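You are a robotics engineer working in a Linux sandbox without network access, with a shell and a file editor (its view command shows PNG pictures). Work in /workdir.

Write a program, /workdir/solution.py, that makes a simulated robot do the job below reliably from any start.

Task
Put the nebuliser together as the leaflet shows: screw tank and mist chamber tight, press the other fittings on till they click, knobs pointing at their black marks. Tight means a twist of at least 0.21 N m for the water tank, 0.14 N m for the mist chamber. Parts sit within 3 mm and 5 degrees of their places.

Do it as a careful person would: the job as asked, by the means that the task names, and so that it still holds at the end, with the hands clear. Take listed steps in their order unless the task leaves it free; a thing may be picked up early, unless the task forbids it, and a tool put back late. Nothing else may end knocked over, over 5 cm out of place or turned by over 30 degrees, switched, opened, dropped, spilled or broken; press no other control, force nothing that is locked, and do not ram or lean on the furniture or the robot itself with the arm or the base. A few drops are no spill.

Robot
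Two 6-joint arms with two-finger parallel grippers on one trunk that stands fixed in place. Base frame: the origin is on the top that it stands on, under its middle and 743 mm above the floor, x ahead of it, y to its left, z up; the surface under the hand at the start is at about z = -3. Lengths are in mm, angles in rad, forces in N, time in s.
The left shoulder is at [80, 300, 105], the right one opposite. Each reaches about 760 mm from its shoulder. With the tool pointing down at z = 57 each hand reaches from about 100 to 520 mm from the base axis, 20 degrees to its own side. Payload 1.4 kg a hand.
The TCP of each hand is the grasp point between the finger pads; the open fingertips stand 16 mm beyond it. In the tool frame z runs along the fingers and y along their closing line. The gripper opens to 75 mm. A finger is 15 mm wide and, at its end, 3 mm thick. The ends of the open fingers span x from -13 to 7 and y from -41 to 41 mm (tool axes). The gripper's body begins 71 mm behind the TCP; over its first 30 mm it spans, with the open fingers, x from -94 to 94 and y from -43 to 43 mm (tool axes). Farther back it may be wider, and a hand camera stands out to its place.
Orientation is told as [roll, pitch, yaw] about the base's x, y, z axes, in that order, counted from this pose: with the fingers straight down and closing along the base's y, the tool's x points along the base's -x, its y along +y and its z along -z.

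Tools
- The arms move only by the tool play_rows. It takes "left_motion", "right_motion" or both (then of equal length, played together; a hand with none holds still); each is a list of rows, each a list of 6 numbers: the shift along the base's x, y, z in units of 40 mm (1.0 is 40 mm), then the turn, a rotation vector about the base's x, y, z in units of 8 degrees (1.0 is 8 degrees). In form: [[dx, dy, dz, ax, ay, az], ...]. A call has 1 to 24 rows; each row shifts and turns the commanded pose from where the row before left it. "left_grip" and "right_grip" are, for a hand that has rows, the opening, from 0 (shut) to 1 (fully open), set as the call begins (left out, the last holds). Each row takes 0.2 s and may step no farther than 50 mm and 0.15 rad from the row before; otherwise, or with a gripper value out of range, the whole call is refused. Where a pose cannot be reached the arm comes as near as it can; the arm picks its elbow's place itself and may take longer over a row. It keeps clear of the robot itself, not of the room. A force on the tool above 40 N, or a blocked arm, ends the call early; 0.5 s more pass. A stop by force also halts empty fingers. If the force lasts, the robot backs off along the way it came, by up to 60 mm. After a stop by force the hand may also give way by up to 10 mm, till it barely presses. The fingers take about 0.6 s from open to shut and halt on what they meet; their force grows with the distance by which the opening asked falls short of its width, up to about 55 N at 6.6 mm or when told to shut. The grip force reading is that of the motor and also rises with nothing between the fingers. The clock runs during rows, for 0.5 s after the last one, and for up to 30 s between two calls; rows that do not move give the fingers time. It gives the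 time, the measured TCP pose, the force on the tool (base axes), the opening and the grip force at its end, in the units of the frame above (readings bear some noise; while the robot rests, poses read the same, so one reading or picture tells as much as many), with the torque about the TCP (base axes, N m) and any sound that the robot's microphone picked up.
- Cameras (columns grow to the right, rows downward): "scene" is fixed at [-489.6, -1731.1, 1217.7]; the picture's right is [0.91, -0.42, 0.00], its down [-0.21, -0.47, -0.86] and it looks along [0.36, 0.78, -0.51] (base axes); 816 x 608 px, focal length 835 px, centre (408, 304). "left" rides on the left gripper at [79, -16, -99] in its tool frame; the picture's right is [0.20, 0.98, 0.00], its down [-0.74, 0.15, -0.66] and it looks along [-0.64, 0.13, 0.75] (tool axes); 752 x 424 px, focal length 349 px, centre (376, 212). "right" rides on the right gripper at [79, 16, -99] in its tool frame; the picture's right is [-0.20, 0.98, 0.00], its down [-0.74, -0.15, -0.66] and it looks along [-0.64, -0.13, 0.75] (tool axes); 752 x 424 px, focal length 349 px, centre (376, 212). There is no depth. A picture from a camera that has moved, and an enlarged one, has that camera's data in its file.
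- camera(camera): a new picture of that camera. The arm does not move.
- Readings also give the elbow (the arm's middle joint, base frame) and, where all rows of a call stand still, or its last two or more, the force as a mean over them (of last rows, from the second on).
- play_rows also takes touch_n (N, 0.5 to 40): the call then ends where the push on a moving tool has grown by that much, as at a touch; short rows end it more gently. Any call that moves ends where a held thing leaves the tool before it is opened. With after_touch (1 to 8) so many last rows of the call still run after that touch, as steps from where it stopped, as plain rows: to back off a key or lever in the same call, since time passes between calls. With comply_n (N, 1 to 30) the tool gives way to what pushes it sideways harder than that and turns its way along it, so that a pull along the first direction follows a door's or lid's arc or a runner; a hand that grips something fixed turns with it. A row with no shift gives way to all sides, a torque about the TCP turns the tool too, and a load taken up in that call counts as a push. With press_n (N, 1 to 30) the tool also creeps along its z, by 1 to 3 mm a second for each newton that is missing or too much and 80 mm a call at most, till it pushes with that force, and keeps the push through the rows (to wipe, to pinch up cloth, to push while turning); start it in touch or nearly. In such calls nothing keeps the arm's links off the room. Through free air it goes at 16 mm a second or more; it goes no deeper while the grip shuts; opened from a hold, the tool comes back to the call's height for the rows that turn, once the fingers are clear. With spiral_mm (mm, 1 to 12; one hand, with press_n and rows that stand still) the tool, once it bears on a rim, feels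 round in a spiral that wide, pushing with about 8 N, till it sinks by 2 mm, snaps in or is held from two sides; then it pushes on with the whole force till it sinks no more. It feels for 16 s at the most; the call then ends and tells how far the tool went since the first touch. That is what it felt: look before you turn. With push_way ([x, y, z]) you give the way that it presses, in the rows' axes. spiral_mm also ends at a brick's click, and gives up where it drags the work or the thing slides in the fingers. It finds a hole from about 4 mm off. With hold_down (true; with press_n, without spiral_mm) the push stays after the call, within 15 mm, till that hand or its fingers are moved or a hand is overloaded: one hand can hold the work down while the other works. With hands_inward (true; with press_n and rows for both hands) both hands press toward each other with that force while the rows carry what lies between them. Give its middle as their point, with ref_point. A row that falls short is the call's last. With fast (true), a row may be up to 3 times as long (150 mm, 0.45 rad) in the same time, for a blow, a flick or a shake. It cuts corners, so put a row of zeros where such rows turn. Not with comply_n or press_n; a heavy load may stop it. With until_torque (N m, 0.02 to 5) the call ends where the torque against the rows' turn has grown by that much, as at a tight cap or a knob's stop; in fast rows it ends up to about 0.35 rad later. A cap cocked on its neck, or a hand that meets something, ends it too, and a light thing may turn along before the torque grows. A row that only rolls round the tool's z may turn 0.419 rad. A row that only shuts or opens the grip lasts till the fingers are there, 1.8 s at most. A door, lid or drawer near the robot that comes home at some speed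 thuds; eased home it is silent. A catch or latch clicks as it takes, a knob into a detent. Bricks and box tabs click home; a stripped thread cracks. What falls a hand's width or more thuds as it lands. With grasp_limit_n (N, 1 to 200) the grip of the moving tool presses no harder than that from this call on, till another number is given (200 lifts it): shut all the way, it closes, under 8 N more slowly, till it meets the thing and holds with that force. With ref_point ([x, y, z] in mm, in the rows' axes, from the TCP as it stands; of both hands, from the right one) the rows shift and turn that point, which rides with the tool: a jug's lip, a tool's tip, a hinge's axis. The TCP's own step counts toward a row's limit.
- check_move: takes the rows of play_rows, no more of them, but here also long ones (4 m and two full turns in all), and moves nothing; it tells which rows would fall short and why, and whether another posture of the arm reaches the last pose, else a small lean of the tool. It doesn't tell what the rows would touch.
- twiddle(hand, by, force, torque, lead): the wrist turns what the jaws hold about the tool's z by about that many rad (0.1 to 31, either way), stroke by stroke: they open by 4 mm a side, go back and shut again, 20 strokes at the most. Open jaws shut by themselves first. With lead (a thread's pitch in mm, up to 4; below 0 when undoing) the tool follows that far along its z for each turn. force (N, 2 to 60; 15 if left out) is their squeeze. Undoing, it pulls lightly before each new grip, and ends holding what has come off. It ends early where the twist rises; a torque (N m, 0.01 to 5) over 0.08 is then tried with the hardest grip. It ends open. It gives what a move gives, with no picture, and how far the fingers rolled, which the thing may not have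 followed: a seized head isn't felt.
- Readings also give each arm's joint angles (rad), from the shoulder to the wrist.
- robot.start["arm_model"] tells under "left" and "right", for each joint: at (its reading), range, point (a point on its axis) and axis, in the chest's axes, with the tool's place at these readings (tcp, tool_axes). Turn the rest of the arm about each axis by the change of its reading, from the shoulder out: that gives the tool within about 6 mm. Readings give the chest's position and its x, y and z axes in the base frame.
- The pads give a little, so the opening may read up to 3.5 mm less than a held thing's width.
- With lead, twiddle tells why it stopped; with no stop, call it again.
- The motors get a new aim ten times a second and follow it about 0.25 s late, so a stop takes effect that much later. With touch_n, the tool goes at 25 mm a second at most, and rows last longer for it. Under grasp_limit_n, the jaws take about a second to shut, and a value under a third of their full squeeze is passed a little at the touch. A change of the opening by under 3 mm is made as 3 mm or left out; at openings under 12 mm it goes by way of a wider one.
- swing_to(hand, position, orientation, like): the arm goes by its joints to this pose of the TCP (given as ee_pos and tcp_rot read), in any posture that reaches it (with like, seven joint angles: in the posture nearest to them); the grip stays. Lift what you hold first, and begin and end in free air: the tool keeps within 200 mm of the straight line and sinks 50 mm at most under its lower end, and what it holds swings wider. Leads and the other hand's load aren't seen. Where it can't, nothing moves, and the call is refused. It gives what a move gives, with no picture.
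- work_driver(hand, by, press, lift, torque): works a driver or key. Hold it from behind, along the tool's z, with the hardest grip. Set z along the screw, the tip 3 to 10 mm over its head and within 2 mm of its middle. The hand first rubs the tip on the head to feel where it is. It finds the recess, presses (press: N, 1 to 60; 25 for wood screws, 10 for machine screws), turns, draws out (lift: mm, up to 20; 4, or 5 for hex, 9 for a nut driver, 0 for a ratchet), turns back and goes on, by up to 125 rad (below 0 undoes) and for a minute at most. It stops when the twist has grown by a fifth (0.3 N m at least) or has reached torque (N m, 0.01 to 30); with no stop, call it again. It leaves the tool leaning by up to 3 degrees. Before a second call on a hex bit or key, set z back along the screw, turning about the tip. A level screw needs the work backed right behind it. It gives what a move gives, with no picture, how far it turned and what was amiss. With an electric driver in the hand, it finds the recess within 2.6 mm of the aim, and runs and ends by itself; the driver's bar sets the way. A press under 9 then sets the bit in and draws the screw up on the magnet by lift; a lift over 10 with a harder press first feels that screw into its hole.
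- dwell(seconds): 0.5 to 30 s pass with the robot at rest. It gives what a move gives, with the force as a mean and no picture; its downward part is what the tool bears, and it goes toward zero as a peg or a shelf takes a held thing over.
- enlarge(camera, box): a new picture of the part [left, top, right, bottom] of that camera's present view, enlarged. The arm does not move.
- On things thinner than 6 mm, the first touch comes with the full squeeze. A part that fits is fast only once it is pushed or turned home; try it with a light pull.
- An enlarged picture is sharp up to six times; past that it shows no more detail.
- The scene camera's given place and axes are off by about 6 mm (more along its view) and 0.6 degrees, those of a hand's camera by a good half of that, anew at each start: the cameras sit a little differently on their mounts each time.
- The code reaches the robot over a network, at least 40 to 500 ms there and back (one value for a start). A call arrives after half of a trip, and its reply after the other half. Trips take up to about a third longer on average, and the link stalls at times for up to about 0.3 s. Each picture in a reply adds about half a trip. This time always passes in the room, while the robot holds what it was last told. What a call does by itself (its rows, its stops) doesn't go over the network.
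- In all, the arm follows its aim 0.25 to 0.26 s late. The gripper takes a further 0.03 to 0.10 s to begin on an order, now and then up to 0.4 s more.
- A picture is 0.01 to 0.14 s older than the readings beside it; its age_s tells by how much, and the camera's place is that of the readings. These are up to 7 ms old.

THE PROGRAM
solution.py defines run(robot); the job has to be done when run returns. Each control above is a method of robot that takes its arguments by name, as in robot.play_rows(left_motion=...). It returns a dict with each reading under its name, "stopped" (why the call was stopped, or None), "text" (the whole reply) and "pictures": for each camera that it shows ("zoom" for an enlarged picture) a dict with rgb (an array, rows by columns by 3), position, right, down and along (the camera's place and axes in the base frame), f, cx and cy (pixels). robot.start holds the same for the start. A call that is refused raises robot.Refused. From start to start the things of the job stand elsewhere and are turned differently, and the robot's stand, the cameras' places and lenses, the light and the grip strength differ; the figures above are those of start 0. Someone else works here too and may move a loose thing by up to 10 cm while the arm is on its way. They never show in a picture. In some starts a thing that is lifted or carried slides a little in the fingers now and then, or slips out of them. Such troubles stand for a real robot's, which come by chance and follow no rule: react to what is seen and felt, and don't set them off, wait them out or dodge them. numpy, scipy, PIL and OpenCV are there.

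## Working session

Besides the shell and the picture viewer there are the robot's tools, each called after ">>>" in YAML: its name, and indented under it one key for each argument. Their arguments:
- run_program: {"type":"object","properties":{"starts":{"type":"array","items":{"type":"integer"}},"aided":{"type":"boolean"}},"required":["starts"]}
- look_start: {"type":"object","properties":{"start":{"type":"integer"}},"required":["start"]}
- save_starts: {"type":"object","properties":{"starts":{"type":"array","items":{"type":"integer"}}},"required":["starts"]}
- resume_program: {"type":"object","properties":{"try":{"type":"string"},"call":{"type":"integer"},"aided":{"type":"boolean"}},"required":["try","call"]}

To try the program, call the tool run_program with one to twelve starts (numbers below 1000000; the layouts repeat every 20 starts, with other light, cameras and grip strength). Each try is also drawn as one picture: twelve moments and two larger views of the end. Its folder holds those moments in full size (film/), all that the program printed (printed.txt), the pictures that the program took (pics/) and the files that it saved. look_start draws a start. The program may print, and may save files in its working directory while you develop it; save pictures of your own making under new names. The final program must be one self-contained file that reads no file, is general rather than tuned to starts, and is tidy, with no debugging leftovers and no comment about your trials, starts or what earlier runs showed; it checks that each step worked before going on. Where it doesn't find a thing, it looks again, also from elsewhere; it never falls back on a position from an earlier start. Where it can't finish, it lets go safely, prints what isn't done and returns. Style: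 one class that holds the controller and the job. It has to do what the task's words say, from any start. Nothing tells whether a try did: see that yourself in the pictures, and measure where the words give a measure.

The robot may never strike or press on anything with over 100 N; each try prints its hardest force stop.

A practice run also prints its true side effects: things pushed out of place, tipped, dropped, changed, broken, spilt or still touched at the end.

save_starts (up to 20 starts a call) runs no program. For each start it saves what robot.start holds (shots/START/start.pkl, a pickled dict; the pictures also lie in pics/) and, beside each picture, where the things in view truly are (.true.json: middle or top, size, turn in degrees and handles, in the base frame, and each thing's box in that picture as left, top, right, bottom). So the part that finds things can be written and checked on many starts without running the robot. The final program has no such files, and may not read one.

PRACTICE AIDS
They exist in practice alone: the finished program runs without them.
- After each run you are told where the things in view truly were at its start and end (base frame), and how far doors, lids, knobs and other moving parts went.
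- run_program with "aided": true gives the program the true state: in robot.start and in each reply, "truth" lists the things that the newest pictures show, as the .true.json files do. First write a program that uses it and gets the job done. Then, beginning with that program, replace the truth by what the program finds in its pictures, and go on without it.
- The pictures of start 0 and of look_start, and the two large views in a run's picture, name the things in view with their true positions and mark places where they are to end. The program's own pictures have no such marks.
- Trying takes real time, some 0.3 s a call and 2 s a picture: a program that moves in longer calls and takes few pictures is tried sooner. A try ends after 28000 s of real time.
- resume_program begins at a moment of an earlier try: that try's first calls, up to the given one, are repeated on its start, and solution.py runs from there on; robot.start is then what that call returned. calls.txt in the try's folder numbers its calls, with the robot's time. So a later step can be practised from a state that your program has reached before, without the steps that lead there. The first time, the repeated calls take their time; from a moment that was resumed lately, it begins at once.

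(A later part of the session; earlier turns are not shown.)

```bash
cd /workdir && cat src/f_belief.py src/g_motion.py
```

```text
class Assembler:
    """Keeps a Kalman estimate of the arms' errors and the things' places, and does the job with it."""

    def __init__(self, robot):
        self.robot = robot
        self.reading = robot.start
        self.arms = {hand: arm_from(robot.start, hand) for hand in HANDS}
        self.motors = {hand: self.read_motors(hand) for hand in HANDS}
        self.command, self.in_charge = {}, None
        self.band = {hand: np.array([-STICKING, STICKING]) for hand in HANDS}  # the leads at which the joints move
        self.slack = {hand: np.zeros(6) for hand in HANDS}
        self.spots = []  # places where a part has stood, so that another can be put down there
        self.heard = self.hindrance = ""
        self.shunned = []  # the hands' poses at each setback with the present part
        self.random = np.random.default_rng(0)
        self.start_afresh()

    def start_afresh(self):
        """Drops all that was learnt from pictures."""
        self.anchors = {}  # thing: (what carries it, its pose on that)
        self.missing = {"unit", *PARTS}
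        doubts = {"size": [0.05], "table": [6], "unit": UNIT_FOUND}
        for hand in HANDS:
            doubts.update({(hand, "zero"): [0.025, 0.025, 0.025, 0.03, 0.03, 0.045],
                           (hand, "sag"): [1e-5, 0.004, 0.004, 0.015, 0.015, 1e-5],
                           (hand, "play"): PLAY,
                           (hand, "gap"): [0.5],
                           (hand, "base"): [6, 6, 3, 0.012, 0.012, 0.002],
                           (hand, "mount"): [3, 3, 6, 0.005, 0.005, 0.005]})
        doubts.update({name: [1] * 6 for name in PARTS})
        ends = np.cumsum([len(doubt) for doubt in doubts.values()])
        self.slots = {key: np.arange(end - len(doubts[key]), end) for key, end in zip(doubts, ends)}
        self.state = np.zeros(ends[-1])
        self.covariance = np.diag(np.concatenate(list(doubts.values())) ** 2)

    def call(self, control, **arguments):
        try:
            reply = getattr(self.robot, control)(**arguments)
        except self.robot.Refused as refusal:
            raise Setback(f"{control} was refused ({refusal})")
        self.heard += "".join(line for line in reply["text"].splitlines() if line.startswith("heard"))
        return reply

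    # ------------------------------------------------------------ what is believed

    @property
    def size(self):
        return 1 + self.state[0]

    @property
    def table(self):
        return self.state[1]

    def read_motors(self, hand):
        axes = Rotation.from_euler("xyz", self.reading[hand + "_tcp_rot"]).as_matrix() @ FINGERS_DOWN
        joints = np.array(self.reading[hand + "_joint angles"])[JOINTS]
        return refined(self.arms[hand], joints, pose(self.reading[hand + "_ee_pos"], axes), JOINT_NOISE)

    def joints(self, hand):
        return self.motors[hand] + self.slack[hand]

    def opening(self, hand):
        return self.reading[hand + "_gripper_width"]

    def footing(self, hand, state):
        """How the arm's base stands against where it is told to."""
        base = self.arms[hand].points[0]
        return pose(base) @ nudge(state[self.slots[hand, "base"]]) @ pose(-base)

    def joint_errors(self, hand, joints, state):
        points, axes, tool = joint_lines(self.arms[hand], joints)
        lever = (tool[..., :3, :] @ [-44, 0, -120, 1])[..., None, :] - points
        weight = (axes[..., 1] * lever[..., 0] - axes[..., 0] * lever[..., 1]) / 100
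        zero, sag, play = (state[self.slots[hand, key]] for key in ("zero", "sag", "play"))
        return zero + sag * weight + play

    def tool(self, hand, joints=None, state=None):
        """Where the tool truly is at these joint readings."""
        joints = self.joints(hand) if joints is None else joints
        state = self.state if state is None else state
        return self.footing(hand, state) @ forward(self.arms[hand], joints + self.joint_errors(hand, joints, state))

    def posture(self, hand, tools):
        """The joint readings at which the tool truly has these poses."""
        true = backward(self.arms[hand], inverse(self.footing(hand, self.state)) @ tools)
        return true - self.joint_errors(hand, true - self.joint_errors(hand, true, self.state), self.state)

    def frame(self, name, state=None):
        """The pose of the table, a hand, the unit or a part."""
        state = self.state if state is None else state
        if name == "table":
            return pose(state[1] * UP)
        if name in HANDS:
            return self.tool(name, state=state)
        carrier, anchor = self.anchors[name]
        error = state[self.slots[name]]
        return self.frame(carrier, state) @ anchor @ nudge([*error[:2], 0, 0, 0, error[2]] if name == "unit" else error)

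    def seat(self, name):
        return self.frame("unit") @ pose(self.size * PARTS[name].seat)

    def carried_by(self, carrier):
        return [name for name in PARTS if name in self.anchors and self.anchors[name][0] == carrier]

    def forget(self, key, doubt):
        slot = self.slots[key]
        self.state[slot] = self.covariance[slot] = self.covariance[:, slot] = 0
        self.doubt(key, doubt)

    def doubt(self, key, doubt):
        slot = self.slots[key]
        if key in PARTS and not PARTS[key].keyed:
            doubt = [*doubt[:5], 1e-4]
        self.covariance[slot, slot] += np.square(doubt)

    def believe(self, name, carrier, frame, doubt):
        """From now on the thing is taken to ride with the carrier, about at this pose."""
        self.anchors[name] = (carrier, inverse(self.frame(carrier)) @ frame)
        self.forget(name, doubt)

    # ------------------------------------------------------------ seeing

    def viewpoint(self, camera, state=None):
        state = self.state if state is None else state
        return self.tool(camera, state=state) @ self.arms[camera].mount @ nudge(state[self.slots[camera, "mount"]])

    def picture(self, camera, points=None):
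        """A new view, enlarged round the given points of the room."""
        if points is None:
            shot = self.call("camera", camera=camera)["pictures"][camera]
        else:
            whole = self.robot.start["pictures"][camera]
            extent = np.array(whole["rgb"].shape[1::-1])
            seen = apply(inverse(self.viewpoint(camera)), points)
            pixels = np.clip(extent / 2 + whole["f"] * seen[:, :2] / np.maximum(seen[:, 2:], 20), 0, extent)
            half = max((np.ptp(pixels, axis=0) / extent).max(), 1 / 6) * extent / 2
            middle = np.clip((pixels.min(0) + pixels.max(0)) / 2, half, extent - half)
            box = [int(round(value)) for value in (*(middle - half), *(middle + half))]
            shot = self.call("enlarge", camera=camera, box=box)["pictures"]["zoom"]
        view = develop(shot)
        view.camera = camera
        arm = self.arms[camera]
        self.motors[camera] = refined(arm, self.motors[camera], view.told @ inverse(arm.mount), JOINT_NOISE / 5)
        return view

    def squash(self, name):
        """How the fingers have flattened a soft part."""
        hand, anchor = self.anchors[name]
        if hand not in HANDS or PARTS[name].squeeze == FIRM:
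            return pose()
        loss = max(1 - (self.opening(hand) + 0.9) / (PARTS[name].width * self.size), 0)
        return pose(axes=np.eye(3) - min(loss, 0.5) * np.outer(anchor[1, :3], anchor[1, :3]))

    def in_view(self, camera, names, state):
        """The things' poses in the camera's frame, with their size."""
        eye = inverse(self.viewpoint(camera, state))
        frames = []
        for name in names:
            if isinstance(name, tuple):
                hand, piece = name
                side = {"finger+": 0.5, "finger-": -0.5, "palm": 0}[piece]
                gap = self.opening(hand) + state[self.slots[hand, "gap"][0]]
                frames.append(eye @ self.tool(hand, state=state) @ pose([0, side * gap, 0]))
            else:
                frames.append(eye @ self.frame(name, state) @ self.squash(name) * ([1 + state[0]] * 3 + [1]))
        return np.array(frames)

    def scenery(self, camera):
        """Everything known that may show, or hide something, in that camera's view."""
        return [name for name in self.anchors if name not in self.missing] + [(camera, piece) for piece in (*FINGERS, "palm")]

    def match(self, view, names):
        """Fits the things' edges to the view. Gives how well they fit (0 to 1) and the estimate that follows."""
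        camera = view.camera
        keys = ["size", "table", "unit"] + [name for name in names if name in PARTS]
        hands = {camera} | {self.anchors[name][0] for name in names if name in PARTS}
        keys += [key for key in self.slots if isinstance(key, tuple) and key[0] in hands]
        active = np.concatenate([self.slots[key] for key in keys])
        root = np.linalg.cholesky(self.covariance[np.ix_(active, active)] + 1e-12 * np.eye(len(active)))
        gain = np.linalg.solve(root, self.covariance[active]).T
        start = self.in_view(camera, names, self.state)
        slopes = np.array([self.in_view(camera, names, self.state + 1e-4 * column) - start for column in gain.T]) / 1e-4
        modes, strength = np.linalg.svd((slopes * [50, 50, 50, 1]).reshape(len(active), -1), full_matrices=False)[:2]
        modes = modes[:, strength > 0.005]
        gain, slopes = gain @ modes, np.tensordot(modes.T, slopes, 1)
        everything = names + [name for name in self.scenery(camera) if name not in names]
        meshes = shapes_of(everything)

        def edges_at(guess, level, gap):
            frames = self.in_view(camera, everything, self.state + gain @ guess)
            return visible_edges(level, meshes, frames, range(len(names)), gap)

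        fit = fit_edges(view, edges_at, slopes)
        learnt = gain @ (np.eye(len(fit.guess)) - np.linalg.inv(fit.certainty)) @ gain.T
        return SimpleNamespace(quality=fit.quality * (norm(fit.guess) < 7), state=self.state + gain @ fit.guess,
                               covariance=self.covariance - learnt)

    def fit(self, view, names, shift=None, enough=GOOD_FIT):
        """Learns from the view where the things are. False if they aren't about where they were believed.

        `shift` tells how far the first of them may have gone unnoticed."""
        match = self.match(view, names)
        if shift is not None:
            known = self.covariance.copy()
            self.doubt(names[0], shift)
            shifted, self.covariance = self.match(view, names), known
            if shifted.quality > match.quality + 0.03:
                match = shifted
        if match.quality < enough - 0.07 * (names[0] == "pleated tube"):  # a holder may hide its foot
            return False
        self.state, self.covariance = match.state, match.covariance
        return True

    def close_up(self, hand, name, margin):
        """A view of a part, enlarged to that many mm round it."""
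        radius, top = PARTS[name].radius * self.size + margin, PARTS[name].height * self.size
        points = [(radius * np.cos(angle), radius * np.sin(angle), z)
                  for angle in np.arange(8) * np.pi / 4 for z in (-margin, top + margin / 2)]
        return self.picture(hand, apply(self.frame(name), points))

    def group(self, name):
        return [name] + self.carried_by(name)

    # ------------------------------------------------------------ moving

    def take_over(self, hand):
        """Commands the pose that the arm has, so that later rows count from a known one.

        That is needed after a stop, which changes the commanded poses of both arms."""
        self.in_charge, self.command[hand] = hand, self.read_motors(hand)
        tool = forward(self.arms[hand], self.command[hand])
        angles = Rotation.from_matrix(tool[:3, :3] @ FINGERS_DOWN).as_euler("xyz")
        with suppress(Setback):
            self.reading = self.call("swing_to", hand=hand, position=tool[:3, 3].tolist(), orientation=angles.tolist(),
                                     like=self.reading[hand + "_joint angles"])
        self.motors[hand] = self.read_motors(hand)

    def play(self, hand, commands, opening=None, **options):
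        """Commands the postures, one a row. False if the robot stopped on the way."""
        arm = self.arms[hand]
        if np.isnan(commands).any():
            raise Setback("a place is out of reach")
        if hand != self.in_charge:
            self.take_over(hand)
        if opening is not None:
            options[hand + "_grip"] = float(np.clip(opening / FULL_OPENING, 0, 1))
        commands = in_short_steps(arm, np.vstack([self.command[hand], commands]))
        for first in range(0, len(commands) - 1, 24):
            some = commands[first:first + 25]
            shifts, turns = steps_between(forward(arm, some))
            options[hand + "_motion"] = np.c_[shifts / 40, np.degrees(turns) / 8].tolist()
            self.reading = self.call("play_rows", **options)
            self.command[hand], self.motors[hand] = some[-1], self.read_motors(hand)
            self.hindrance = self.reading["stopped"] or "out of reach" * ("out of reach" in self.reading["text"])
            if self.hindrance:
                self.take_over(hand)
                return False
        return True

    def drive(self, hand, path, pace=30, opening=None, press=None, **options):
        """Leads the arm through the postures, commanding ahead of them by what its friction holds back.

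        In touch with something, `press` is the force with which the tool bears down meanwhile."""
        arm, band = self.arms[hand], self.band[hand]
        if np.isnan(path).any():
            raise Setback("a place is out of reach")
        path = paced(arm, np.vstack([self.joints(hand), path]), pace)
        wake = path.copy()
        for row in range(1, len(path)):
            wake[row] = np.clip(wake[row - 1], path[row] - 0.006, path[row] + 0.006)
        heading = np.sign(path - wake) * np.clip(abs(path - wake) / 0.0012 - 0.5, 0, 1)
        commands = path + band.mean(0) + heading * (np.ptp(band, axis=0) / 2 + BACKLASH)
        commands += strain(arm, path, -(press or 0) * UP) - (1 - abs(heading)) * self.slack[hand]
        done = self.play(hand, np.vstack([commands[1:], commands[-1]]), opening, **options)
        after, far = self.motors[hand], np.ptp(path, axis=0) > 0.015
        self.slack[hand] = np.clip(np.where(far, wake[-1] - path[-1], path[0] - after), -BACKLASH, BACKLASH)
        if done and press is None and pace < 20:
            telling = (path[-1] - wake[-1]) * [[-1], [1]] > STICKING / 3
            band += 0.6 * telling * np.clip(self.command[hand] - after - band, -STICKING / 2, STICKING / 2)
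        self.shake(hand, np.ptp(path, axis=0).max())
        return done

    def move(self, hand, path, pace=30, **options):
        if not self.drive(hand, path, pace, **options):
            raise Setback(f"the {hand} arm was stopped ({self.hindrance})")

    def shake(self, hand, angle):
        """What was known of the joints' play fades as they move."""
        slot, kept = self.slots[hand, "play"], 0.9 * np.exp(-angle / 0.4)
        self.state[slot] *= kept
        self.covariance[slot] *= kept
        self.covariance[:, slot] *= kept
        self.doubt((hand, "play"), PLAY * np.sqrt(1 - kept ** 2))

    def slide(self, hand, tool, pace=12, **options):
        """Moves the tool straight to a pose."""
        self.move(hand, self.posture(hand, blend(self.tool(hand), tool, 8)), pace, **options)

    def settle(self, hand, tool, within=0.7):
        """Brings the tool close to a pose. A short run-up, always from the same side, gets past the friction."""
        goal, above = self.posture(hand, np.array([tool, raised(tool, 4)]))
        run_up = np.where(above - goal < -0.001, -1, 1) * np.maximum(abs(above - goal), 0.8 * STICKING + BACKLASH)
        for _ in range(4):
            if separation(self.tool(hand), tool) < within:
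                break
            self.move(hand, [goal + run_up], 3)
            self.move(hand, [goal], 1.2)

    def grip(self, hand, opening, squeeze=200):
        self.play(hand, np.tile(self.command[hand], (4 if opening else 8, 1)), opening, grasp_limit_n=squeeze)

    def distances(self, points, without=()):
        """How far points are from the robot's trunk and the things that stand on the table."""
        nearest = np.minimum(bulk_distance(points, TRUNK), 60)
        for name, (carrier, _) in self.anchors.items():
            if name not in without and name not in self.missing and carrier not in HANDS:
                local = apply(inverse(self.frame(name)), points) / self.size
                near = norm(local, axis=-1) < (200 if name == "unit" else 110)
                bulk = UNIT_BULK if name == "unit" else PARTS[name].bulk
                nearest[near] = np.minimum(nearest[near], self.size * bulk_distance(local[near], bulk))
        return nearest

    def headroom(self, hand, tools, opening):
        """How far the hand and what it holds are, at each tool pose, from all that may stand about."""
        balls = hand_balls(self.arms[hand], opening)
        for name in self.carried_by(hand):
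            points = apply(inverse(self.tool(hand)) @ self.frame(name), SHAPES[name].points[::7] * self.size)
            balls = np.vstack([balls, np.c_[points, np.ones(len(points))]])
        points, top = placed(tools, balls[:, :3]), LOOSE_HEIGHT
        if "unit" in self.missing:
            top = max([top] + [self.size * (PARTS[name].seat[2] + PARTS[name].height) for name in self.carried_by("unit")])
        return (np.minimum(self.distances(points), points[..., 2] - self.table - top) - balls[:, 3]).min(1)

    def travel(self, hand, tool, opening=None, mind_other=True):
        """Takes the hand to a pose by a way that leads over everything, the arm drawn in while it swings."""
        arm, other, start = self.arms[hand], other_hand(hand), self.tool(hand)
        way = np.linspace(start[:2, 3], tool[:2, 3], 8)
        if mind_other and norm(way - self.tool(other)[:2, 3], axis=1).min() < 330:
            self.park(other, (SIDES[other] * way[:, 1]).max() + 230)
        best = (-np.inf, None)
        for lift in (0, 25, 50, 80, 120, 170):
            level = max(start[2, 3], tool[2, 3]) + lift - 25
            up, down = (self.posture(hand, blend(end, raised(end, max(level - end[2, 3], 0) * bool(lift)), 2))
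                        for end in (start, tool))
            middle = self.tool(hand, (up[-1] + down[-1]) / 2)
            reach = (middle[:3, 3] - arm.points[0]) * [1, 1, 0]
            if abs(up[-1, 0] - down[-1, 0]) > 0.3:
                middle[:3, 3] += reach * (np.clip(norm(reach), 230, 340) / norm(reach) - 1)
            stops = np.array([self.joints(hand), *up, self.posture(hand, middle), *down[::-1], self.posture(hand, tool)])
            stops = np.clip(stops[~np.isnan(stops).any(1)], *(arm.limits.T + [[0.03], [-0.03]]))
            path = paced(arm, stops, 25)
            tools = self.tool(hand, path)
            room = self.headroom(hand, tools, max(self.opening(hand), opening or 0))
            gone, left = (norm(tools[:, :2, 3] - end[:2, 3], axis=1) for end in (start, tool))
            lack = (room - np.minimum(18, np.minimum(room[0] + gone / 2, room[-1] + left / 2) - 3)).min()
            lack = min(lack, 200 * leeway(arm, path[1:]).min())
            if lack > best[0]:
                best = (lack, stops[1:])
            if lack >= 0:
                break
        self.move(hand, best[1], opening=opening)

    def park(self, hand, aside=0):
        """Lifts the hand above everything, that far to its side, but not much beyond the trays: a wall may be there."""
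        base, side = self.arms[hand].points[0], SIDES[hand]
        aside = max(min(aside, max((side * spot[1] + 150 for spot in self.spots), default=np.inf)), side * base[1])
        place = self.tool(hand)[:3, 3]
        if side * place[1] < aside - 25 or norm(place[::2] - [base[0] + 200, self.table + PARKING_HEIGHT]) > 30:
            bearing = np.arctan2(side * aside - base[1], 200)
            tool = pose([base[0] + 200, side * aside, self.table + PARKING_HEIGHT], tool_axes(bearing, 0.8))
            self.travel(hand, tool, mind_other=False)

    def outlook(self, hand, target, distance, yaw=0.0, tilt=0.2):
        """A pose within reach from which the hand's camera sees the target clear of the fingers."""
        arm = self.arms[hand]
        bearing = np.arctan2(*(target - arm.points[0])[1::-1])
        choices = np.array(list(product(distance * np.linspace(0.7, 1.7, 11), np.arange(-0.2, 1, 0.1), np.arange(-6, 7) / 4)))
        tools = np.array([pose(target, tool_axes(bearing + turn, lean)) @ pose(-apply(arm.mount, far * GAZE))
                          for far, lean, turn in choices])
        cost = norm((choices - [distance, tilt, yaw]) / [distance, 1, 3], axis=1)
        cost += 10 * (self.headroom(hand, tools, FULL_OPENING) < 20) + 100 * (leeway(arm, self.posture(hand, tools)) < 0.06)
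        cost += 5 * (np.minimum(tools[:, 0, 3], (tools @ arm.mount)[:, 0, 3]) < arm.points[1, 0] + 30)
        return tools[cost.argmin()]
```

```bash
cd /workdir && cat src/h_find.py src/d_arm.py
```

```text
    # ------------------------------------------------------------ finding things

    def sightings(self, view, name):
        """Poses at which the view may show the thing standing on the table, the likeliest first."""
        eye, whole = inverse(self.viewpoint(view.camera)), name == "unit"
        half, step = (80, 8) if whole else (60, 4)
        middles = np.mgrid[90 + half:540:2 * half, -600:601:2 * half, 0:1].reshape(3, -1).T + self.floor(name) * UP
        seen = apply(eye, middles)
        shown = inside(view, project(view, seen), -view.f * half / np.maximum(seen[:, 2:], 1))
        shown &= (seen[:, 2] > 80) & (norm(seen, axis=1) < 540)
        if not shown.any():
            return []
        level = shrunk(view, round(step / 2 * view.f / np.median(seen[shown, 2])))
        rate = scanner(level, self.hidden(level, view.camera))
        meshes = [SHAPES[thing] for thing in self.group(name)]
        mounted = np.array([pose()] + [pose(PARTS[thing].seat) for thing in self.carried_by(name)])
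        shifts = np.mgrid[-half:half + 1:step, -half:half + 1:step, 0:1].reshape(3, -1).T
        yaws = TURNS_TO_TRY.get(name, [0])
        growths = (0.9, 1, 1.1) if self.covariance[0, 0] > 0.02 ** 2 else [1]
        found, best = [], []
        for middle, yaw in product(middles[shown], yaws):
            frame = eye @ pose(middle, self.size * rot_z(yaw))
            edges = visible_edges(level, meshes, frame @ mounted, range(len(meshes)), 1.5, -1000)
            spokes = edges.point - frame[:3, 3]
            for growth in growths:
                edges.point = frame[:3, 3] + growth * spokes
                scores = rate(edges, shifts @ eye[:3, :3].T)
                found.append((scores.max(), pose(middle + shifts[scores.argmax()], rot_z(yaw))))
        for score, frame in sorted(found, key=lambda sighting: -sighting[0]):
            if score > 0.35 and len(best) < 5 and all(separation(frame, other) > 25 for other in best):
                if whole or self.distances(apply(frame, [10 * UP]), [name])[0] > 10:
                    best.append(frame)
        return best

    def floor(self, name):
        return self.table + TRAY_FLOOR * (name != "unit")

    def hidden(self, view, hand):
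        """The pixels that the hand's own fingers cover."""
        own = [(hand, piece) for piece in (*FINGERS, "palm")]
        mask = np.zeros(view.rgb.shape[:2], np.uint8)
        for corners in stage(view, shapes_of(own), self.in_view(hand, own, self.state)).corners:
            cv2.fillConvexPoly(mask, np.int32(corners), 1)
        return mask

    def share_shown(self, view, name):
        """How much of a thing the view shows unhidden; nothing if what is there is far too light."""
        names = [name] + [other for other in self.scenery(view.camera) if other not in self.group(name)]
        meshes, frames = shapes_of(names), self.in_view(view.camera, names, self.state)
        corners = project(view, apply(frames[0], meshes[0].points))
        pixels = self.random.uniform(corners.min(0), corners.max(0), (400, 2))
        scene = stage(view, meshes, frames)
        faces = first_hit(view, scene, pixels)[0]
        shown = (scene.owner[faces] == 0) & inside(view, pixels)
        lighter = looks(sample(view.rgb, pixels[None]))[0, :, 0] - LOOKS[scene.paint[faces], 0]
        if not shown.any() or np.median(lighter[shown]) > 0.85:
            return 0
        return shown.sum() / (first_hit(view, stage(view, meshes[:1], frames[:1]), pixels)[0] >= 0).sum()

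    def pointer_turn(self, view, name):
        """How far a knob's white pointer lies round from where it is believed; None if it doesn't show."""
        frames = self.in_view(view.camera, [name], self.state)[0] @ np.array([pose(axes=rot_z(yaw)) for yaw in YAWS])
        seen = looks(sample(view.rgb, project(view, placed(frames, POINTER))))
        scores = (hue_match(seen, PAINT["white"]) - hue_match(seen, SHAPES[name].paint[0])).mean(1)
        return np.angle(np.exp(10 * scores) @ np.exp(1j * YAWS)) if np.ptp(scores) > 0.4 else None

    def examine(self, hand, name, enough=GOOD_FIT):
        """Takes a close look at a part that stands somewhere. True if it is there, and its turn is plain."""
        view = self.close_up(hand, name, 25)
        if "knob" in name:
            turn = self.pointer_turn(view, name) if self.fit(view, [name], STANDING, FAIR_FIT) else None
            if turn is None:
                return False
            self.believe(name, self.anchors[name][0], self.frame(name) @ pose(axes=rot_z(turn)), STANDING)
        return self.fit(view, [name], STANDING, enough)

    def detect(self, view, name):
        """Looks for a missing thing all over the view. True if it is found."""
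        known = self.state.copy(), self.covariance.copy(), dict(self.anchors)
        for frame in self.sightings(view, name):
            self.believe(name, "table", frame, UNIT_FOUND if name == "unit" else STANDING)
            if name == "unit":
                found = self.fit(view, self.group(name), None, SURE_FIT) and self.share_shown(view, name) > 0.55
            else:
                found = (self.fit(view, [name], None, FAIR_FIT) and self.share_shown(view, name) > 0.75
                         and self.examine(view.camera, name, SURE_FIT))
            if found:
                self.missing.discard(name)
                return True
            self.state, self.covariance, self.anchors = (value.copy() for value in known)
        return False

    def look_from(self, hand, target, distance, yaw=0.0, tilt=0.2, opening=NEARLY_SHUT):
        self.travel(hand, self.outlook(hand, target, distance, yaw, tilt), None if self.carried_by(hand) else opening)

    def search(self, names):
        """Looks over the table from one place after another till none of the things is missing."""
        for (x, y, yaw), (hand, side) in product(LOOKOUTS, SIDES.items()):
            if self.missing.intersection(names):
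                self.look_from(hand, np.array([x, side * y, self.table]), 330, side * yaw, 0)
                view = self.picture(hand)
                for name in names:
                    if name in self.missing:
                        self.detect(view, name)
        if self.missing.intersection(names):
            raise Setback("not found: " + ", ".join(sorted(self.missing.intersection(names))))

    def locate(self, name):
        """Looks at where a thing was last, and searches for it if it is gone."""
        for _ in range(3):
            self.search([name])
            place = apply(self.frame(name), (50 if name == "unit" else 15) * UP)
            hand = HANDS[int(place[1] < 0)]
            for yaw in (0, -np.sign(place[1]) * 0.8):
                self.look_from(hand, place, 280 if name == "unit" else 220, yaw, 0.1)
                if name == "unit" and self.fit(self.picture(hand), self.group(name), UNIT_PUSHED):
                    return
                if name != "unit" and self.examine(hand, name):
                    return
            self.missing.add(name)
            self.detect(self.picture(hand), name)
        raise Setback(f"the {name} can't be made out")

    def calibrate(self):
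        """Learns the arms' errors from seeing the fingers and the unit from several sides.

        The last look is from where the first was. False if the unit hasn't stayed in its place."""
        looks_at = [(hand, *stance) for hand in HANDS for stance in STANCES]
        fitted = []
        for hand, *stance in looks_at + looks_at[:1]:
            self.look_from(hand, apply(self.frame("unit"), 50 * UP), *stance)
            view = self.picture(hand)
            self.fit(view, [(hand, finger) for finger in FINGERS])
            fitted.append(self.fit(view, ["unit"], None, SURE_FIT))
        return fitted[0] and fitted[-1] and fitted.count(False) < 2

    def survey(self):
        """Finds everything."""
        for _ in range(4):
            self.start_afresh()
            self.search(["unit"])
            if self.calibrate():
                break
        else:
            raise Setback("the unit can't be made out")
        self.search(list(PARTS))
        self.spots = [self.frame(name)[:3, 3] for name in PARTS if name != "pleated tube"]

# ---------------------------------------------------------------- arms

HANDS = ("left", "right")
SIDES = {"left": 1, "right": -1}
JOINTS = [0, 1, 3, 4, 5, 6]
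FULL_OPENING, NEARLY_SHUT = 75.0, 14.0
JOINT_NOISE = 0.001
STIFFNESS = np.array([80, 80, 80, 10, 10, 10]) * 1000.0  # N mm for each rad that a command lies ahead
STICKING = np.array([0.004, 0.012, 0.011, 0.012, 0.009, 0.007])  # about how far a joint trails its command
BACKLASH = np.array([0.002, 0, 0, 0, 0.0015, 0.0006])  # how far a link trails its motor
PLAY = np.array([0.001, 0.001, 0.001, 0.004, 0.002, 0.002])  # what stays unknown of that


def arm_from(start, hand):
    """An arm's kinematics and its camera's mount, as the robot tells them."""
    model = start["arm_model"][hand]
    chest = pose(start["chest position"], Rotation.from_matrix(np.array(start["chest axes"]).T).as_matrix())
    arm = SimpleNamespace(at=np.array(model["at"])[JOINTS], limits=np.array(model["range"])[JOINTS],
                          points=apply(chest, np.array(model["point"])[JOINTS]),
                          axes=unit_length(np.array(model["axis"])[JOINTS] @ chest[:3, :3].T))
    arm.tool = chest @ pose(model["tcp"], Rotation.from_matrix(np.array(model["tool_axes"]).T).as_matrix())
    arm.limits[2, 0] = 0.5  # the elbow is never stretched out
    arm.twists = np.zeros((6, 4, 4))
    for twist, axis, point in zip(arm.twists, arm.axes, arm.points):
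        twist[:3] = np.c_[np.cross(np.eye(3), axis), np.cross(point, axis)]
    arm.squares = arm.twists @ arm.twists
    arm.wrist = arm.points[5] + arm.axes[5] * ((arm.points[4] - arm.points[5]) @ arm.axes[5])
    arm.mount = inverse(arm.tool) @ develop(start["pictures"][hand]).told
    return arm


def hinge(arm, joint, angle):
    angle = np.asarray(angle)[..., None, None]
    return np.eye(4) + np.sin(angle) * arm.twists[joint] + (1 - np.cos(angle)) * arm.squares[joint]


def links(arm, joints):
    """How each link has moved from the model's posture, for one posture or many."""
    steps = hinge(arm, slice(None), joints - arm.at)
    for joint in range(1, 6):
        steps[..., joint, :, :] = steps[..., joint - 1, :, :] @ steps[..., joint, :, :]
    return steps


def forward(arm, joints):
    return links(arm, joints)[..., 5, :, :] @ arm.tool


def joint_lines(arm, joints):
    """A point on each joint's axis, the axes, and the tool's pose."""
    moved = links(arm, joints)
    axes = (moved[..., :3, :3] @ arm.axes[:, :, None])[..., 0]
    points = (moved[..., :3, :3] @ arm.points[:, :, None])[..., 0] + moved[..., :3, 3]
    return points, axes, moved[..., 5, :, :] @ arm.tool


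def strain(arm, joints, force):
    """How far the joints' commands must lie ahead for the tool to push with that force."""
    points, axes, tools = joint_lines(arm, joints)
    return (np.cross(axes, tools[..., None, :3, 3] - points) * force[..., None, :]).sum(-1) / STIFFNESS


def refined(arm, joints, tool, turn_noise):
    """Joint readings made to agree with a finer reading of the tool's pose."""
    points, axes, near = joint_lines(arm, joints)
    weights = np.repeat([JOINT_NOISE / 0.08, JOINT_NOISE / turn_noise], 3)
    slopes = np.c_[np.cross(axes, near[:3, 3] - points), axes] * weights
    miss = np.concatenate(steps_between(np.array([near, tool])), axis=None) * weights
    return joints + np.linalg.solve(slopes @ slopes.T + np.eye(6), slopes @ miss)


def angle_about(axis, start, end):
    return np.arctan2(np.cross(start, end) @ axis, (start * end).sum(-1) - (start @ axis) * (end @ axis))


def backward(arm, tools):
    """The joint angles for tool poses, NaN where the arm is too short."""
    axes, points = arm.axes, arm.points
    rest = tools @ inverse(arm.tool)
    waist = angle_about(axes[0], arm.wrist - points[0], rest[..., :3, :] @ np.r_[arm.wrist, 1] - points[0])
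    rest = hinge(arm, 0, -waist) @ rest
    across = np.cross(axes[1], rest[..., :3, :3] @ axes[5]) * np.sign(np.cross(axes[1], axes[5]) @ axes[4])
    pitch = angle_about(axes[1], axes[4], across)
    level = hinge(arm, 1, -pitch) @ rest
    swing = angle_about(axes[4], axes[5], level[..., :3, :3] @ axes[5])
    roll = angle_about(axes[5], axes[4], (hinge(arm, 4, -swing) @ level)[..., :3, :3] @ axes[4])
    reach = (rest @ hinge(arm, 5, -roll) @ hinge(arm, 4, -swing))[..., :3, :] @ np.r_[points[3], 1] - points[1]
    upper, fore = points[2] - points[1], points[3] - points[2]
    cosine = ((reach ** 2).sum(-1) - upper @ upper - fore @ fore) / (2 * norm(upper) * norm(fore))
    elbow = np.arccos(np.where(abs(cosine) <= 0.99, cosine, np.nan)) - angle_about(axes[1], upper, fore)
    shoulder = angle_about(axes[1], upper + hinge(arm, 1, elbow)[..., :3, :3] @ fore, reach)
    return arm.at + np.stack([waist, shoulder, elbow, pitch - shoulder - elbow, swing, roll], -1)


def leeway(arm, joints):
    """How much a posture has to spare; below zero where it isn't to be taken.

    The joints must be within their ends, the hand off its own upper arm and its camera on the robot's side."""
    points, _, tools = joint_lines(arm, joints)
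    shoulder = points[..., 1:2, :] - 14 * UP
    upper = points[..., 2:3, :] - shoulder
    hand = placed(tools, np.array([arm.mount[:3, 3], (0, 51, -51), (0, -51, -51), (-26, 0, 0)])) - shoulder
    share = np.clip((hand * upper).sum(-1) / (upper * upper).sum(-1), 0, 1)[..., None]
    apart = (norm(hand - share * upper, axis=-1) - [75, 65, 65, 105]).min(-1) / 200
    ends = np.minimum(joints - arm.limits[:, 0], arm.limits[:, 1] - joints).min(-1)
    return np.nan_to_num(np.min([ends, apart, 0.3 - tools[..., 0, 0]], axis=0), nan=-1.0)


def hand_balls(arm, opening):
    """Balls (x, y, z, radius in the tool's frame) that cover the fingers, the gripper and its camera."""
    balls = []
    for z in (16, 9, 2, -6, -15, -25, -36, -47, -58):
        back = np.interp(z, (-54, -46, -38, 16), (-95, -68, -53, -4))
        thick = np.interp(z, (-55, -10, 16), (26, 7.5, 3)) / 2
        for x in np.linspace(7 - thick / 2, back + thick / 2, 3 + int((7 - back) / 16)):
            balls += [(x, side * (opening / 2 + thick), z, thick) for side in (1, -1)]
    balls += [(x, y, -78, 16) for x in (-5, -31, -57, -83) for y in (-33, -11, 11, 33)]
    balls += [(-44, 0, z, 32) for z in (-110, -140, -170)]
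    camera = apply(arm.mount, [0, 0, -11])
    balls += [(*camera, 21)] + [(*(camera + share * ([-16, 0, -120] - camera)), 10) for share in (0.3, 0.5, 0.7)]
    return np.array(balls)


def bulk_distance(points, bulk):
    """Distance to the nearest of upright prisms (x, y, core x, core y, radius, bottom, top)."""
    bulk, points = np.asarray(bulk, float), points[..., None, :]
    over = abs(points[..., :2] - bulk[:, :2]) - bulk[:, 2:4]
    side = norm(np.maximum(over, 0), axis=-1) + np.minimum(over.max(-1), 0) - bulk[:, 4]
    end = np.maximum(bulk[:, 5] - points[..., 2], points[..., 2] - bulk[:, 6])
    return (np.hypot(np.maximum(side, 0), np.maximum(end, 0)) + np.minimum(np.maximum(side, end), 0)).min(-1)


def blend(start, end, count):
    """Poses on the straight way from one to another, without the first."""
    turn = turn_of(end[:3, :3] @ start[:3, :3].T)
    return np.array([pose(start[:3, 3] + share * (end[:3, 3] - start[:3, 3]), rot(share * turn) @ start[:3, :3])
                     for share in np.arange(1, count + 1) / count])


def raised(frame, height):
    return pose(height * UP) @ frame


def placed(frames, points):
    """The points at each of many poses."""
    return points @ np.swapaxes(frames[..., :3, :3], -1, -2) + frames[..., None, :3, 3]


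def separation(one, other):
    """How far two poses are apart, a turn counted at a lever of 40 mm."""
    return np.hypot(norm(one[:3, 3] - other[:3, 3]), 40 * norm(turn_of(one[:3, :3] @ other[:3, :3].T)))


def tool_axes(yaw, tilt):
    """Fingers that close level and lean by `tilt` from straight down toward `yaw`."""
    return rot_z(yaw) @ rot([0, -tilt, 0]) @ FINGERS_DOWN


def steps_between(tools):
    """The shifts and the rotation vectors that lead from each pose to the next."""
    return np.diff(tools[:, :3, 3], axis=0), turn_of(tools[1:, :3, :3] @ tools[:-1, :3, :3].transpose(0, 2, 1))


def between(postures, marks):
    """The postures at fractional indices."""
    return np.array([np.interp(marks, np.arange(len(postures)), column) for column in np.transpose(postures)]).T


def in_short_steps(arm, postures):
    """The postures, with more put in where a step is too long for a row."""
    shifts, turns = steps_between(forward(arm, postures))
    counts = 1 + np.maximum(norm(shifts, axis=1) / 44, norm(turns, axis=1) / 0.135).astype(int)
    step, rank = spread(counts)
    return between(postures, np.r_[0, step + (rank + 1) / counts[step]])


def paced(arm, stops, pace):
    """Postures along the stops, the tool going about `pace` mm from each to the next and less at the ends."""
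    path = between(stops, np.linspace(0, len(stops) - 1, 8 * len(stops) - 7))
    shifts, turns = steps_between(forward(arm, path))
    rows = np.r_[0, np.cumsum(np.maximum(norm(shifts, axis=1), 300 * norm(turns, axis=1)) / pace + 1e-9)]
    count = int(np.ceil(rows[-1] + min(rows[-1], 2)))
    speed = np.minimum(np.minimum(np.arange(count), np.arange(count)[::-1]) + 1, 3)
    return between(path, np.interp(np.r_[0, np.cumsum(speed)] * rows[-1] / speed.sum(), rows, np.arange(len(path))))


def other_hand(hand):
    return HANDS[hand == "left"]
```

```bash
cd /workdir && cat src/a_geometry.py src/b_shapes.py; wc src/c_vision.py
```

```text
"""Assembles the nebuliser with two arms, guided by fitting its parts' shapes to the pictures.

Lengths are in mm and angles in rad. A pose is a 4x4 matrix.
"""
from contextlib import suppress
from functools import cache
from itertools import product
from types import SimpleNamespace

import cv2
import numpy as np
from scipy.spatial import cKDTree
from scipy.spatial.transform import Rotation

# ---------------------------------------------------------------- geometry

UP = np.array([0.0, 0.0, 1.0])
FINGERS_DOWN = np.diag([-1.0, 1.0, -1.0])
norm = np.linalg.norm


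def rot(vector):
    return cv2.Rodrigues(np.array(vector, float))[0]


def rot_z(angle):
    return rot([0, 0, angle])


def turn_of(matrix):
    return Rotation.from_matrix(matrix).as_rotvec()


def pose(place=(0, 0, 0), axes=None):
    result = np.eye(4)
    result[:3, 3] = place
    if axes is not None:
        result[:3, :3] = axes
    return result


def nudge(six):
    """The pose given by a shift and a rotation vector."""
    return pose(six[:3], rot(six[3:]))


def inverse(frame):
    return np.linalg.inv(frame)


def apply(frame, points):
    return np.asarray(points, float) @ frame[:3, :3].T + frame[:3, 3]


def wrap(angle):
    return (angle + np.pi) % (2 * np.pi) - np.pi


def unit_length(vectors):
    return vectors / np.maximum(norm(vectors, axis=-1, keepdims=True), 1e-9)


def spread(counts):
    """For groups of the given sizes: each member's group and its rank in it."""
    group = np.repeat(np.arange(len(counts)), counts)
    return group, np.arange(len(group)) - (np.cumsum(counts) - counts)[group]


# ---------------------------------------------------------------- shapes

PAINTS = {
    "ground": (95, 95, 99), "white": (150, 150, 150), "grey": (105, 107, 112), "steel": (75, 76, 79),
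    "black": (26, 26, 27), "finger": (38, 38, 38), "clear": (112, 114, 120), "navy": (24, 34, 64),
    "water": (58, 82, 118), "green": (30, 84, 46), "red": (112, 24, 26), "blue": (30, 62, 114),
    "yellow": (140, 116, 50), "orange": (145, 72, 20), "teal": (26, 88, 98), "label": (96, 70, 14),
}
PAINT = {name: index for index, name in enumerate(PAINTS)}


def skin(rings, paints, closed=False):
    """The surface over a stack of outlines; a paint holds from its outline to the next."""
    rings = np.array(rings, float)
    count, size = rings.shape[:2]
    here = np.arange(count * size).reshape(count, size)
    ahead = np.roll(here, -1, axis=1)
    points = rings.reshape(-1, 3)
    faces = np.stack([here[:-1], ahead[:-1], ahead[1:], here[1:]], -1).reshape(-1, 4)
    corner = points[faces]
    normals = unit_length(np.cross(corner[:, 2] - corner[:, 0], corner[:, 3] - corner[:, 1]))
    paint = np.repeat([PAINT[name] for name in paints[:count - 1]], size)
    face = here[:-1]
    around = np.stack([here, ahead, np.vstack([face[:1], face]), np.vstack([face, face[-1:]])], -1)
    along = np.stack([face, here[1:], face, np.roll(face, 1, axis=1)], -1)
    edges = np.vstack([around[:count - closed].reshape(-1, 4), along.reshape(-1, 4)])
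    real = norm(normals, axis=1) > 0.5
    edges = edges[(norm(points[edges[:, 0]] - points[edges[:, 1]], axis=1) > 1e-6) & real[edges[:, 2:]].all(1)]
    one, other = edges[:, 2], edges[:, 3]
    sharp = (one == other) | (paint[one] != paint[other]) | ((normals[one] * normals[other]).sum(1) < 0.85)
    return SimpleNamespace(points=points, faces=faces, normals=normals, paint=paint, edges=edges, sharp=sharp)


def join(*meshes):
    first_point = np.cumsum([0] + [len(mesh.points) for mesh in meshes])
    first_face = np.cumsum([0] + [len(mesh.faces) for mesh in meshes])
    whole = SimpleNamespace(**{key: np.concatenate([getattr(mesh, key) for mesh in meshes])
                               for key in ("points", "normals", "paint", "sharp")})
    whole.faces = np.vstack([mesh.faces + p for mesh, p in zip(meshes, first_point)])
    whole.edges = np.vstack([mesh.edges + [p, p, f, f] for mesh, p, f in zip(meshes, first_point, first_face)])
    return whole


def turned(paint, profile, at=(0, 0), sides=48):
    """A round body from (radius, height) pairs that run up its outside and down its inside."""
    angle = np.arange(sides) * 2 * np.pi / sides
    rings = [np.c_[at[0] + r * np.cos(angle), at[1] + r * np.sin(angle), np.full(sides, z)] for r, z in profile]
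    return skin(rings, [paint] * len(profile) if isinstance(paint, str) else paint)


def boxy(paint, core, profile, at=(0, 0), steps=7):
    """A profile led round a rectangle of half sides `core`; one step gives square corners."""
    arc = np.linspace(0, np.pi / 2, steps)
    quarter = np.c_[np.cos(arc), np.sin(arc)] if steps > 1 else np.ones((1, 2))
    signs = np.repeat([(1, 1), (-1, 1), (-1, -1), (1, -1)], steps, axis=0)
    outward = signs * np.vstack([quarter, quarter[::-1]] * 2)
    rings = [np.c_[at + signs * core + r * outward, np.full(len(signs), z)] for r, z in profile]
    return skin(rings, [paint] * len(profile) if isinstance(paint, str) else paint)


def patch(paint, outline):
    """A flat strip, its outline given anticlockwise."""
    outline = np.array(outline, float)
    return skin([outline, (outline + outline[::-1]) / 2], [paint], closed=True)


def plain(mesh):
    """The same surface without edges to look for."""
    mesh.edges, mesh.sharp = mesh.edges[:0], mesh.sharp[:0]
    return mesh


def block(paint, core, profile):
    """A boxy body with a flat top."""
    sides = boxy(paint, core, profile)
    rim = sides.points.reshape(len(profile), -1, 3)[-1]
    return join(sides, plain(patch(paint if isinstance(paint, str) else paint[-1], rim)))


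def unit_shape():
    deck, socket, well, bay = 50, (-64, 0), (12, 30), (76, 30)
    pieces = [
        block(["navy", "white", "white"], (92.98, 45.98), [(21.74, 3.87), (22.06, 14.01), (22.06, 44.74), (18.06, deck)]),
        turned("navy", [(32.79, deck), (32.79, 61.55), (30.93, 61.55), (28.62, 58.01), (28.62, deck)], socket),
        turned("steel", [(10.94, deck + 1e-1), (0, deck + 1e-1)], socket, 32),
        turned("navy", [(18.12, deck), (18.12, 63.16), (16.0, 63.16), (14.74, 61.1), (14.74, deck)], well),
        boxy("navy", (25.43, 13.37), [(3.43, deck), (3.43, 67.37), (1.59, 67.37), (0, 64.78), (0, deck)], bay, 1)]
    sweep = np.linspace(-0.68, 1.16, 12)
    for x, paint in ((12, "orange"), (76, "teal")):
        middle = np.array([x, -34, deck + 1e-1])
        arc = np.c_[np.cos(sweep), np.sin(sweep), 0 * sweep]
        pieces += [turned("grey", [(3.95, deck), (3.95, 61.38), (0, 61.38)], middle[:2], 16),
                   patch(paint, middle + np.vstack([20.23 * arc, 17.3 * arc[::-1]])),
                   patch("black", middle + [(-3.47, 23.99, 0), (0, 16.14, 0), (3.47, 23.99, 0)])]
    return join(*pieces)


def tank_shape():
    return turned("water", [(26, 0), (28.06, 3.1), (28.06, 31.9), (25.9, 32.1), (25.9, 40.8), (24.2, 41.7),
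                            (22.9, 40.8), (22.9, 3.5), (0, 3.5)])


def cup_shape():
    return turned("green", [(17.28, 0), (22.26, 20.96), (22.26, 26.3), (25.7, 26.3), (25.7, 27.76), (22.26, 27.76),
                            (22.26, 38), (20.27, 38), (19.14, 35.94), (19.14, 20.96), (14.96, 3.1), (0, 3.1)])


def baffle_shape():
    return turned("red", [(14.1, 1.0), (14.1, 2.55), (2.85, 2.55), (2.85, 29.9), (15.0, 29.9), (15.0, 31.9),
                          (5.95, 37.3), (5.95, 52.45), (5.0, 54.0), (0, 54.0)], sides=36)


def chamber_shape():
    return turned(["grey", "clear", "clear", "white", "white", "white", "grey", "clear"],
                  [(29.8, 0), (29.8, 15.3), (29.75, 35.65), (11.05, 49.9), (11.05, 61.8), (9.65, 64.0), (7.9, 64.0),
                   (7.9, 49.9), (0, 49.9)])


def filter_shape():
    return turned("yellow", [(12.6, 0), (14, 2.2), (14, 25.64), (12.5, 28), (0, 28)])


def battery_shape():
    label = np.array([(-20, -13.2, 23.2), (20, -13.2, 23.2), (20, -13.2, 44), (-20, -13.2, 44)])
    body = block("black", (22, 10), [(0, 0), (1.5, 0.4), (2.6, 1.5), (3, 3), (3, 47), (2.6, 48.5), (1.5, 49.6), (0, 50)])
    body.sharp[:] = False
    return join(body, patch("label", label), patch("label", label * [-1, -1, 1]))


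def cover_shape():
    rings = [(r, 32) for r in (20.7, 15.1, 13.45, 10.07, 8.38, 5.07, 3.35, 0)]
    return turned(["grey"] * 2 + ["grey", "black"] * 4, [(22, 0), (22, 29.5)] + rings)


def knob_shape(paint):
    return join(turned(paint, [(14.03, 0), (14.03, 15.45), (12.48, 17.7), (0, 17.7)]),
                boxy("white", (0, 4.27), [(1.45, 17.7), (1.45, 18.4), (0, 18.4)], (0, 6.79), 1))


def tube_shape():
    return turned("blue", [(14.7, 0), (14.7, 29.3), (11.05, 32.0), (11.05, 42.7), (9.6, 45.0), (7.9, 45.0),
                           (7.9, 0)])


def mouthpiece_shape():
    angle = np.arange(24) * np.pi / 12
    spout = pose([0, 0, 23.8], rot([-0.11, 0, 0]))
    ovals = [apply(spout, np.c_[a * np.cos(angle), np.full(24, -y), b * np.sin(angle)])
             for a, b, y in ((11.02, 4.56, 8), (13.01, 4.19, 36.44), (10.84, 2.66, 36.44), (0, 0, 36.44))]
    return join(turned("white", [(14.71, 0), (14.71, 25.92), (10.67, 31.91), (0, 31.91)]),
                skin(ovals, ["white", "white", "black"]))


def finger_shape(side):
    """One finger in the tool's frame, its pad at y = 0."""
    cuts = ((-62, 7, -95, 3.5, 26.2), (-55.28, 7, -95, 3.5, 26.2), (-38, 7, -52.98, 2.45, 18.95),
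            (-9.92, 7, -28.47, 0.6, 7.15), (16, 7, -4.72, -0.35, 2.55))
    rings = [[(front, side * inner, z), (front, side * outer, z), (back, side * outer, z),
              (back, side * inner, z)][::side] for z, front, back, inner, outer in cuts]
    return join(skin(rings, ["finger"] * 4), plain(patch("finger", rings[-1])))


SHAPES = {
    "unit": unit_shape(), "water tank": tank_shape(), "dose cup": cup_shape(), "mist baffle": baffle_shape(),
    "mist chamber": chamber_shape(), "air filter": filter_shape(), "battery pack": battery_shape(),
    "filter cover": cover_shape(), "timer knob": knob_shape("orange"), "mist knob": knob_shape("teal"),
    "pleated tube": tube_shape(), "mouthpiece": mouthpiece_shape(),
    "finger+": finger_shape(1), "finger-": finger_shape(-1),
    "palm": plain(block("finger", (51, 62), [(1, -90), (1, -62)])),
}
SHAPES["palm"].points[:, 0] -= 44
POINTER = np.linspace((0, 2.5, 18.4), (0, 11.5, 18.4), 12)


def shapes_of(names):
    """The meshes of things, and of the hands' pieces, which are named (hand, piece)."""
    return [SHAPES[name[1] if isinstance(name, tuple) else name] for name in names]


  294  1957 15994 src/c_vision.py
```

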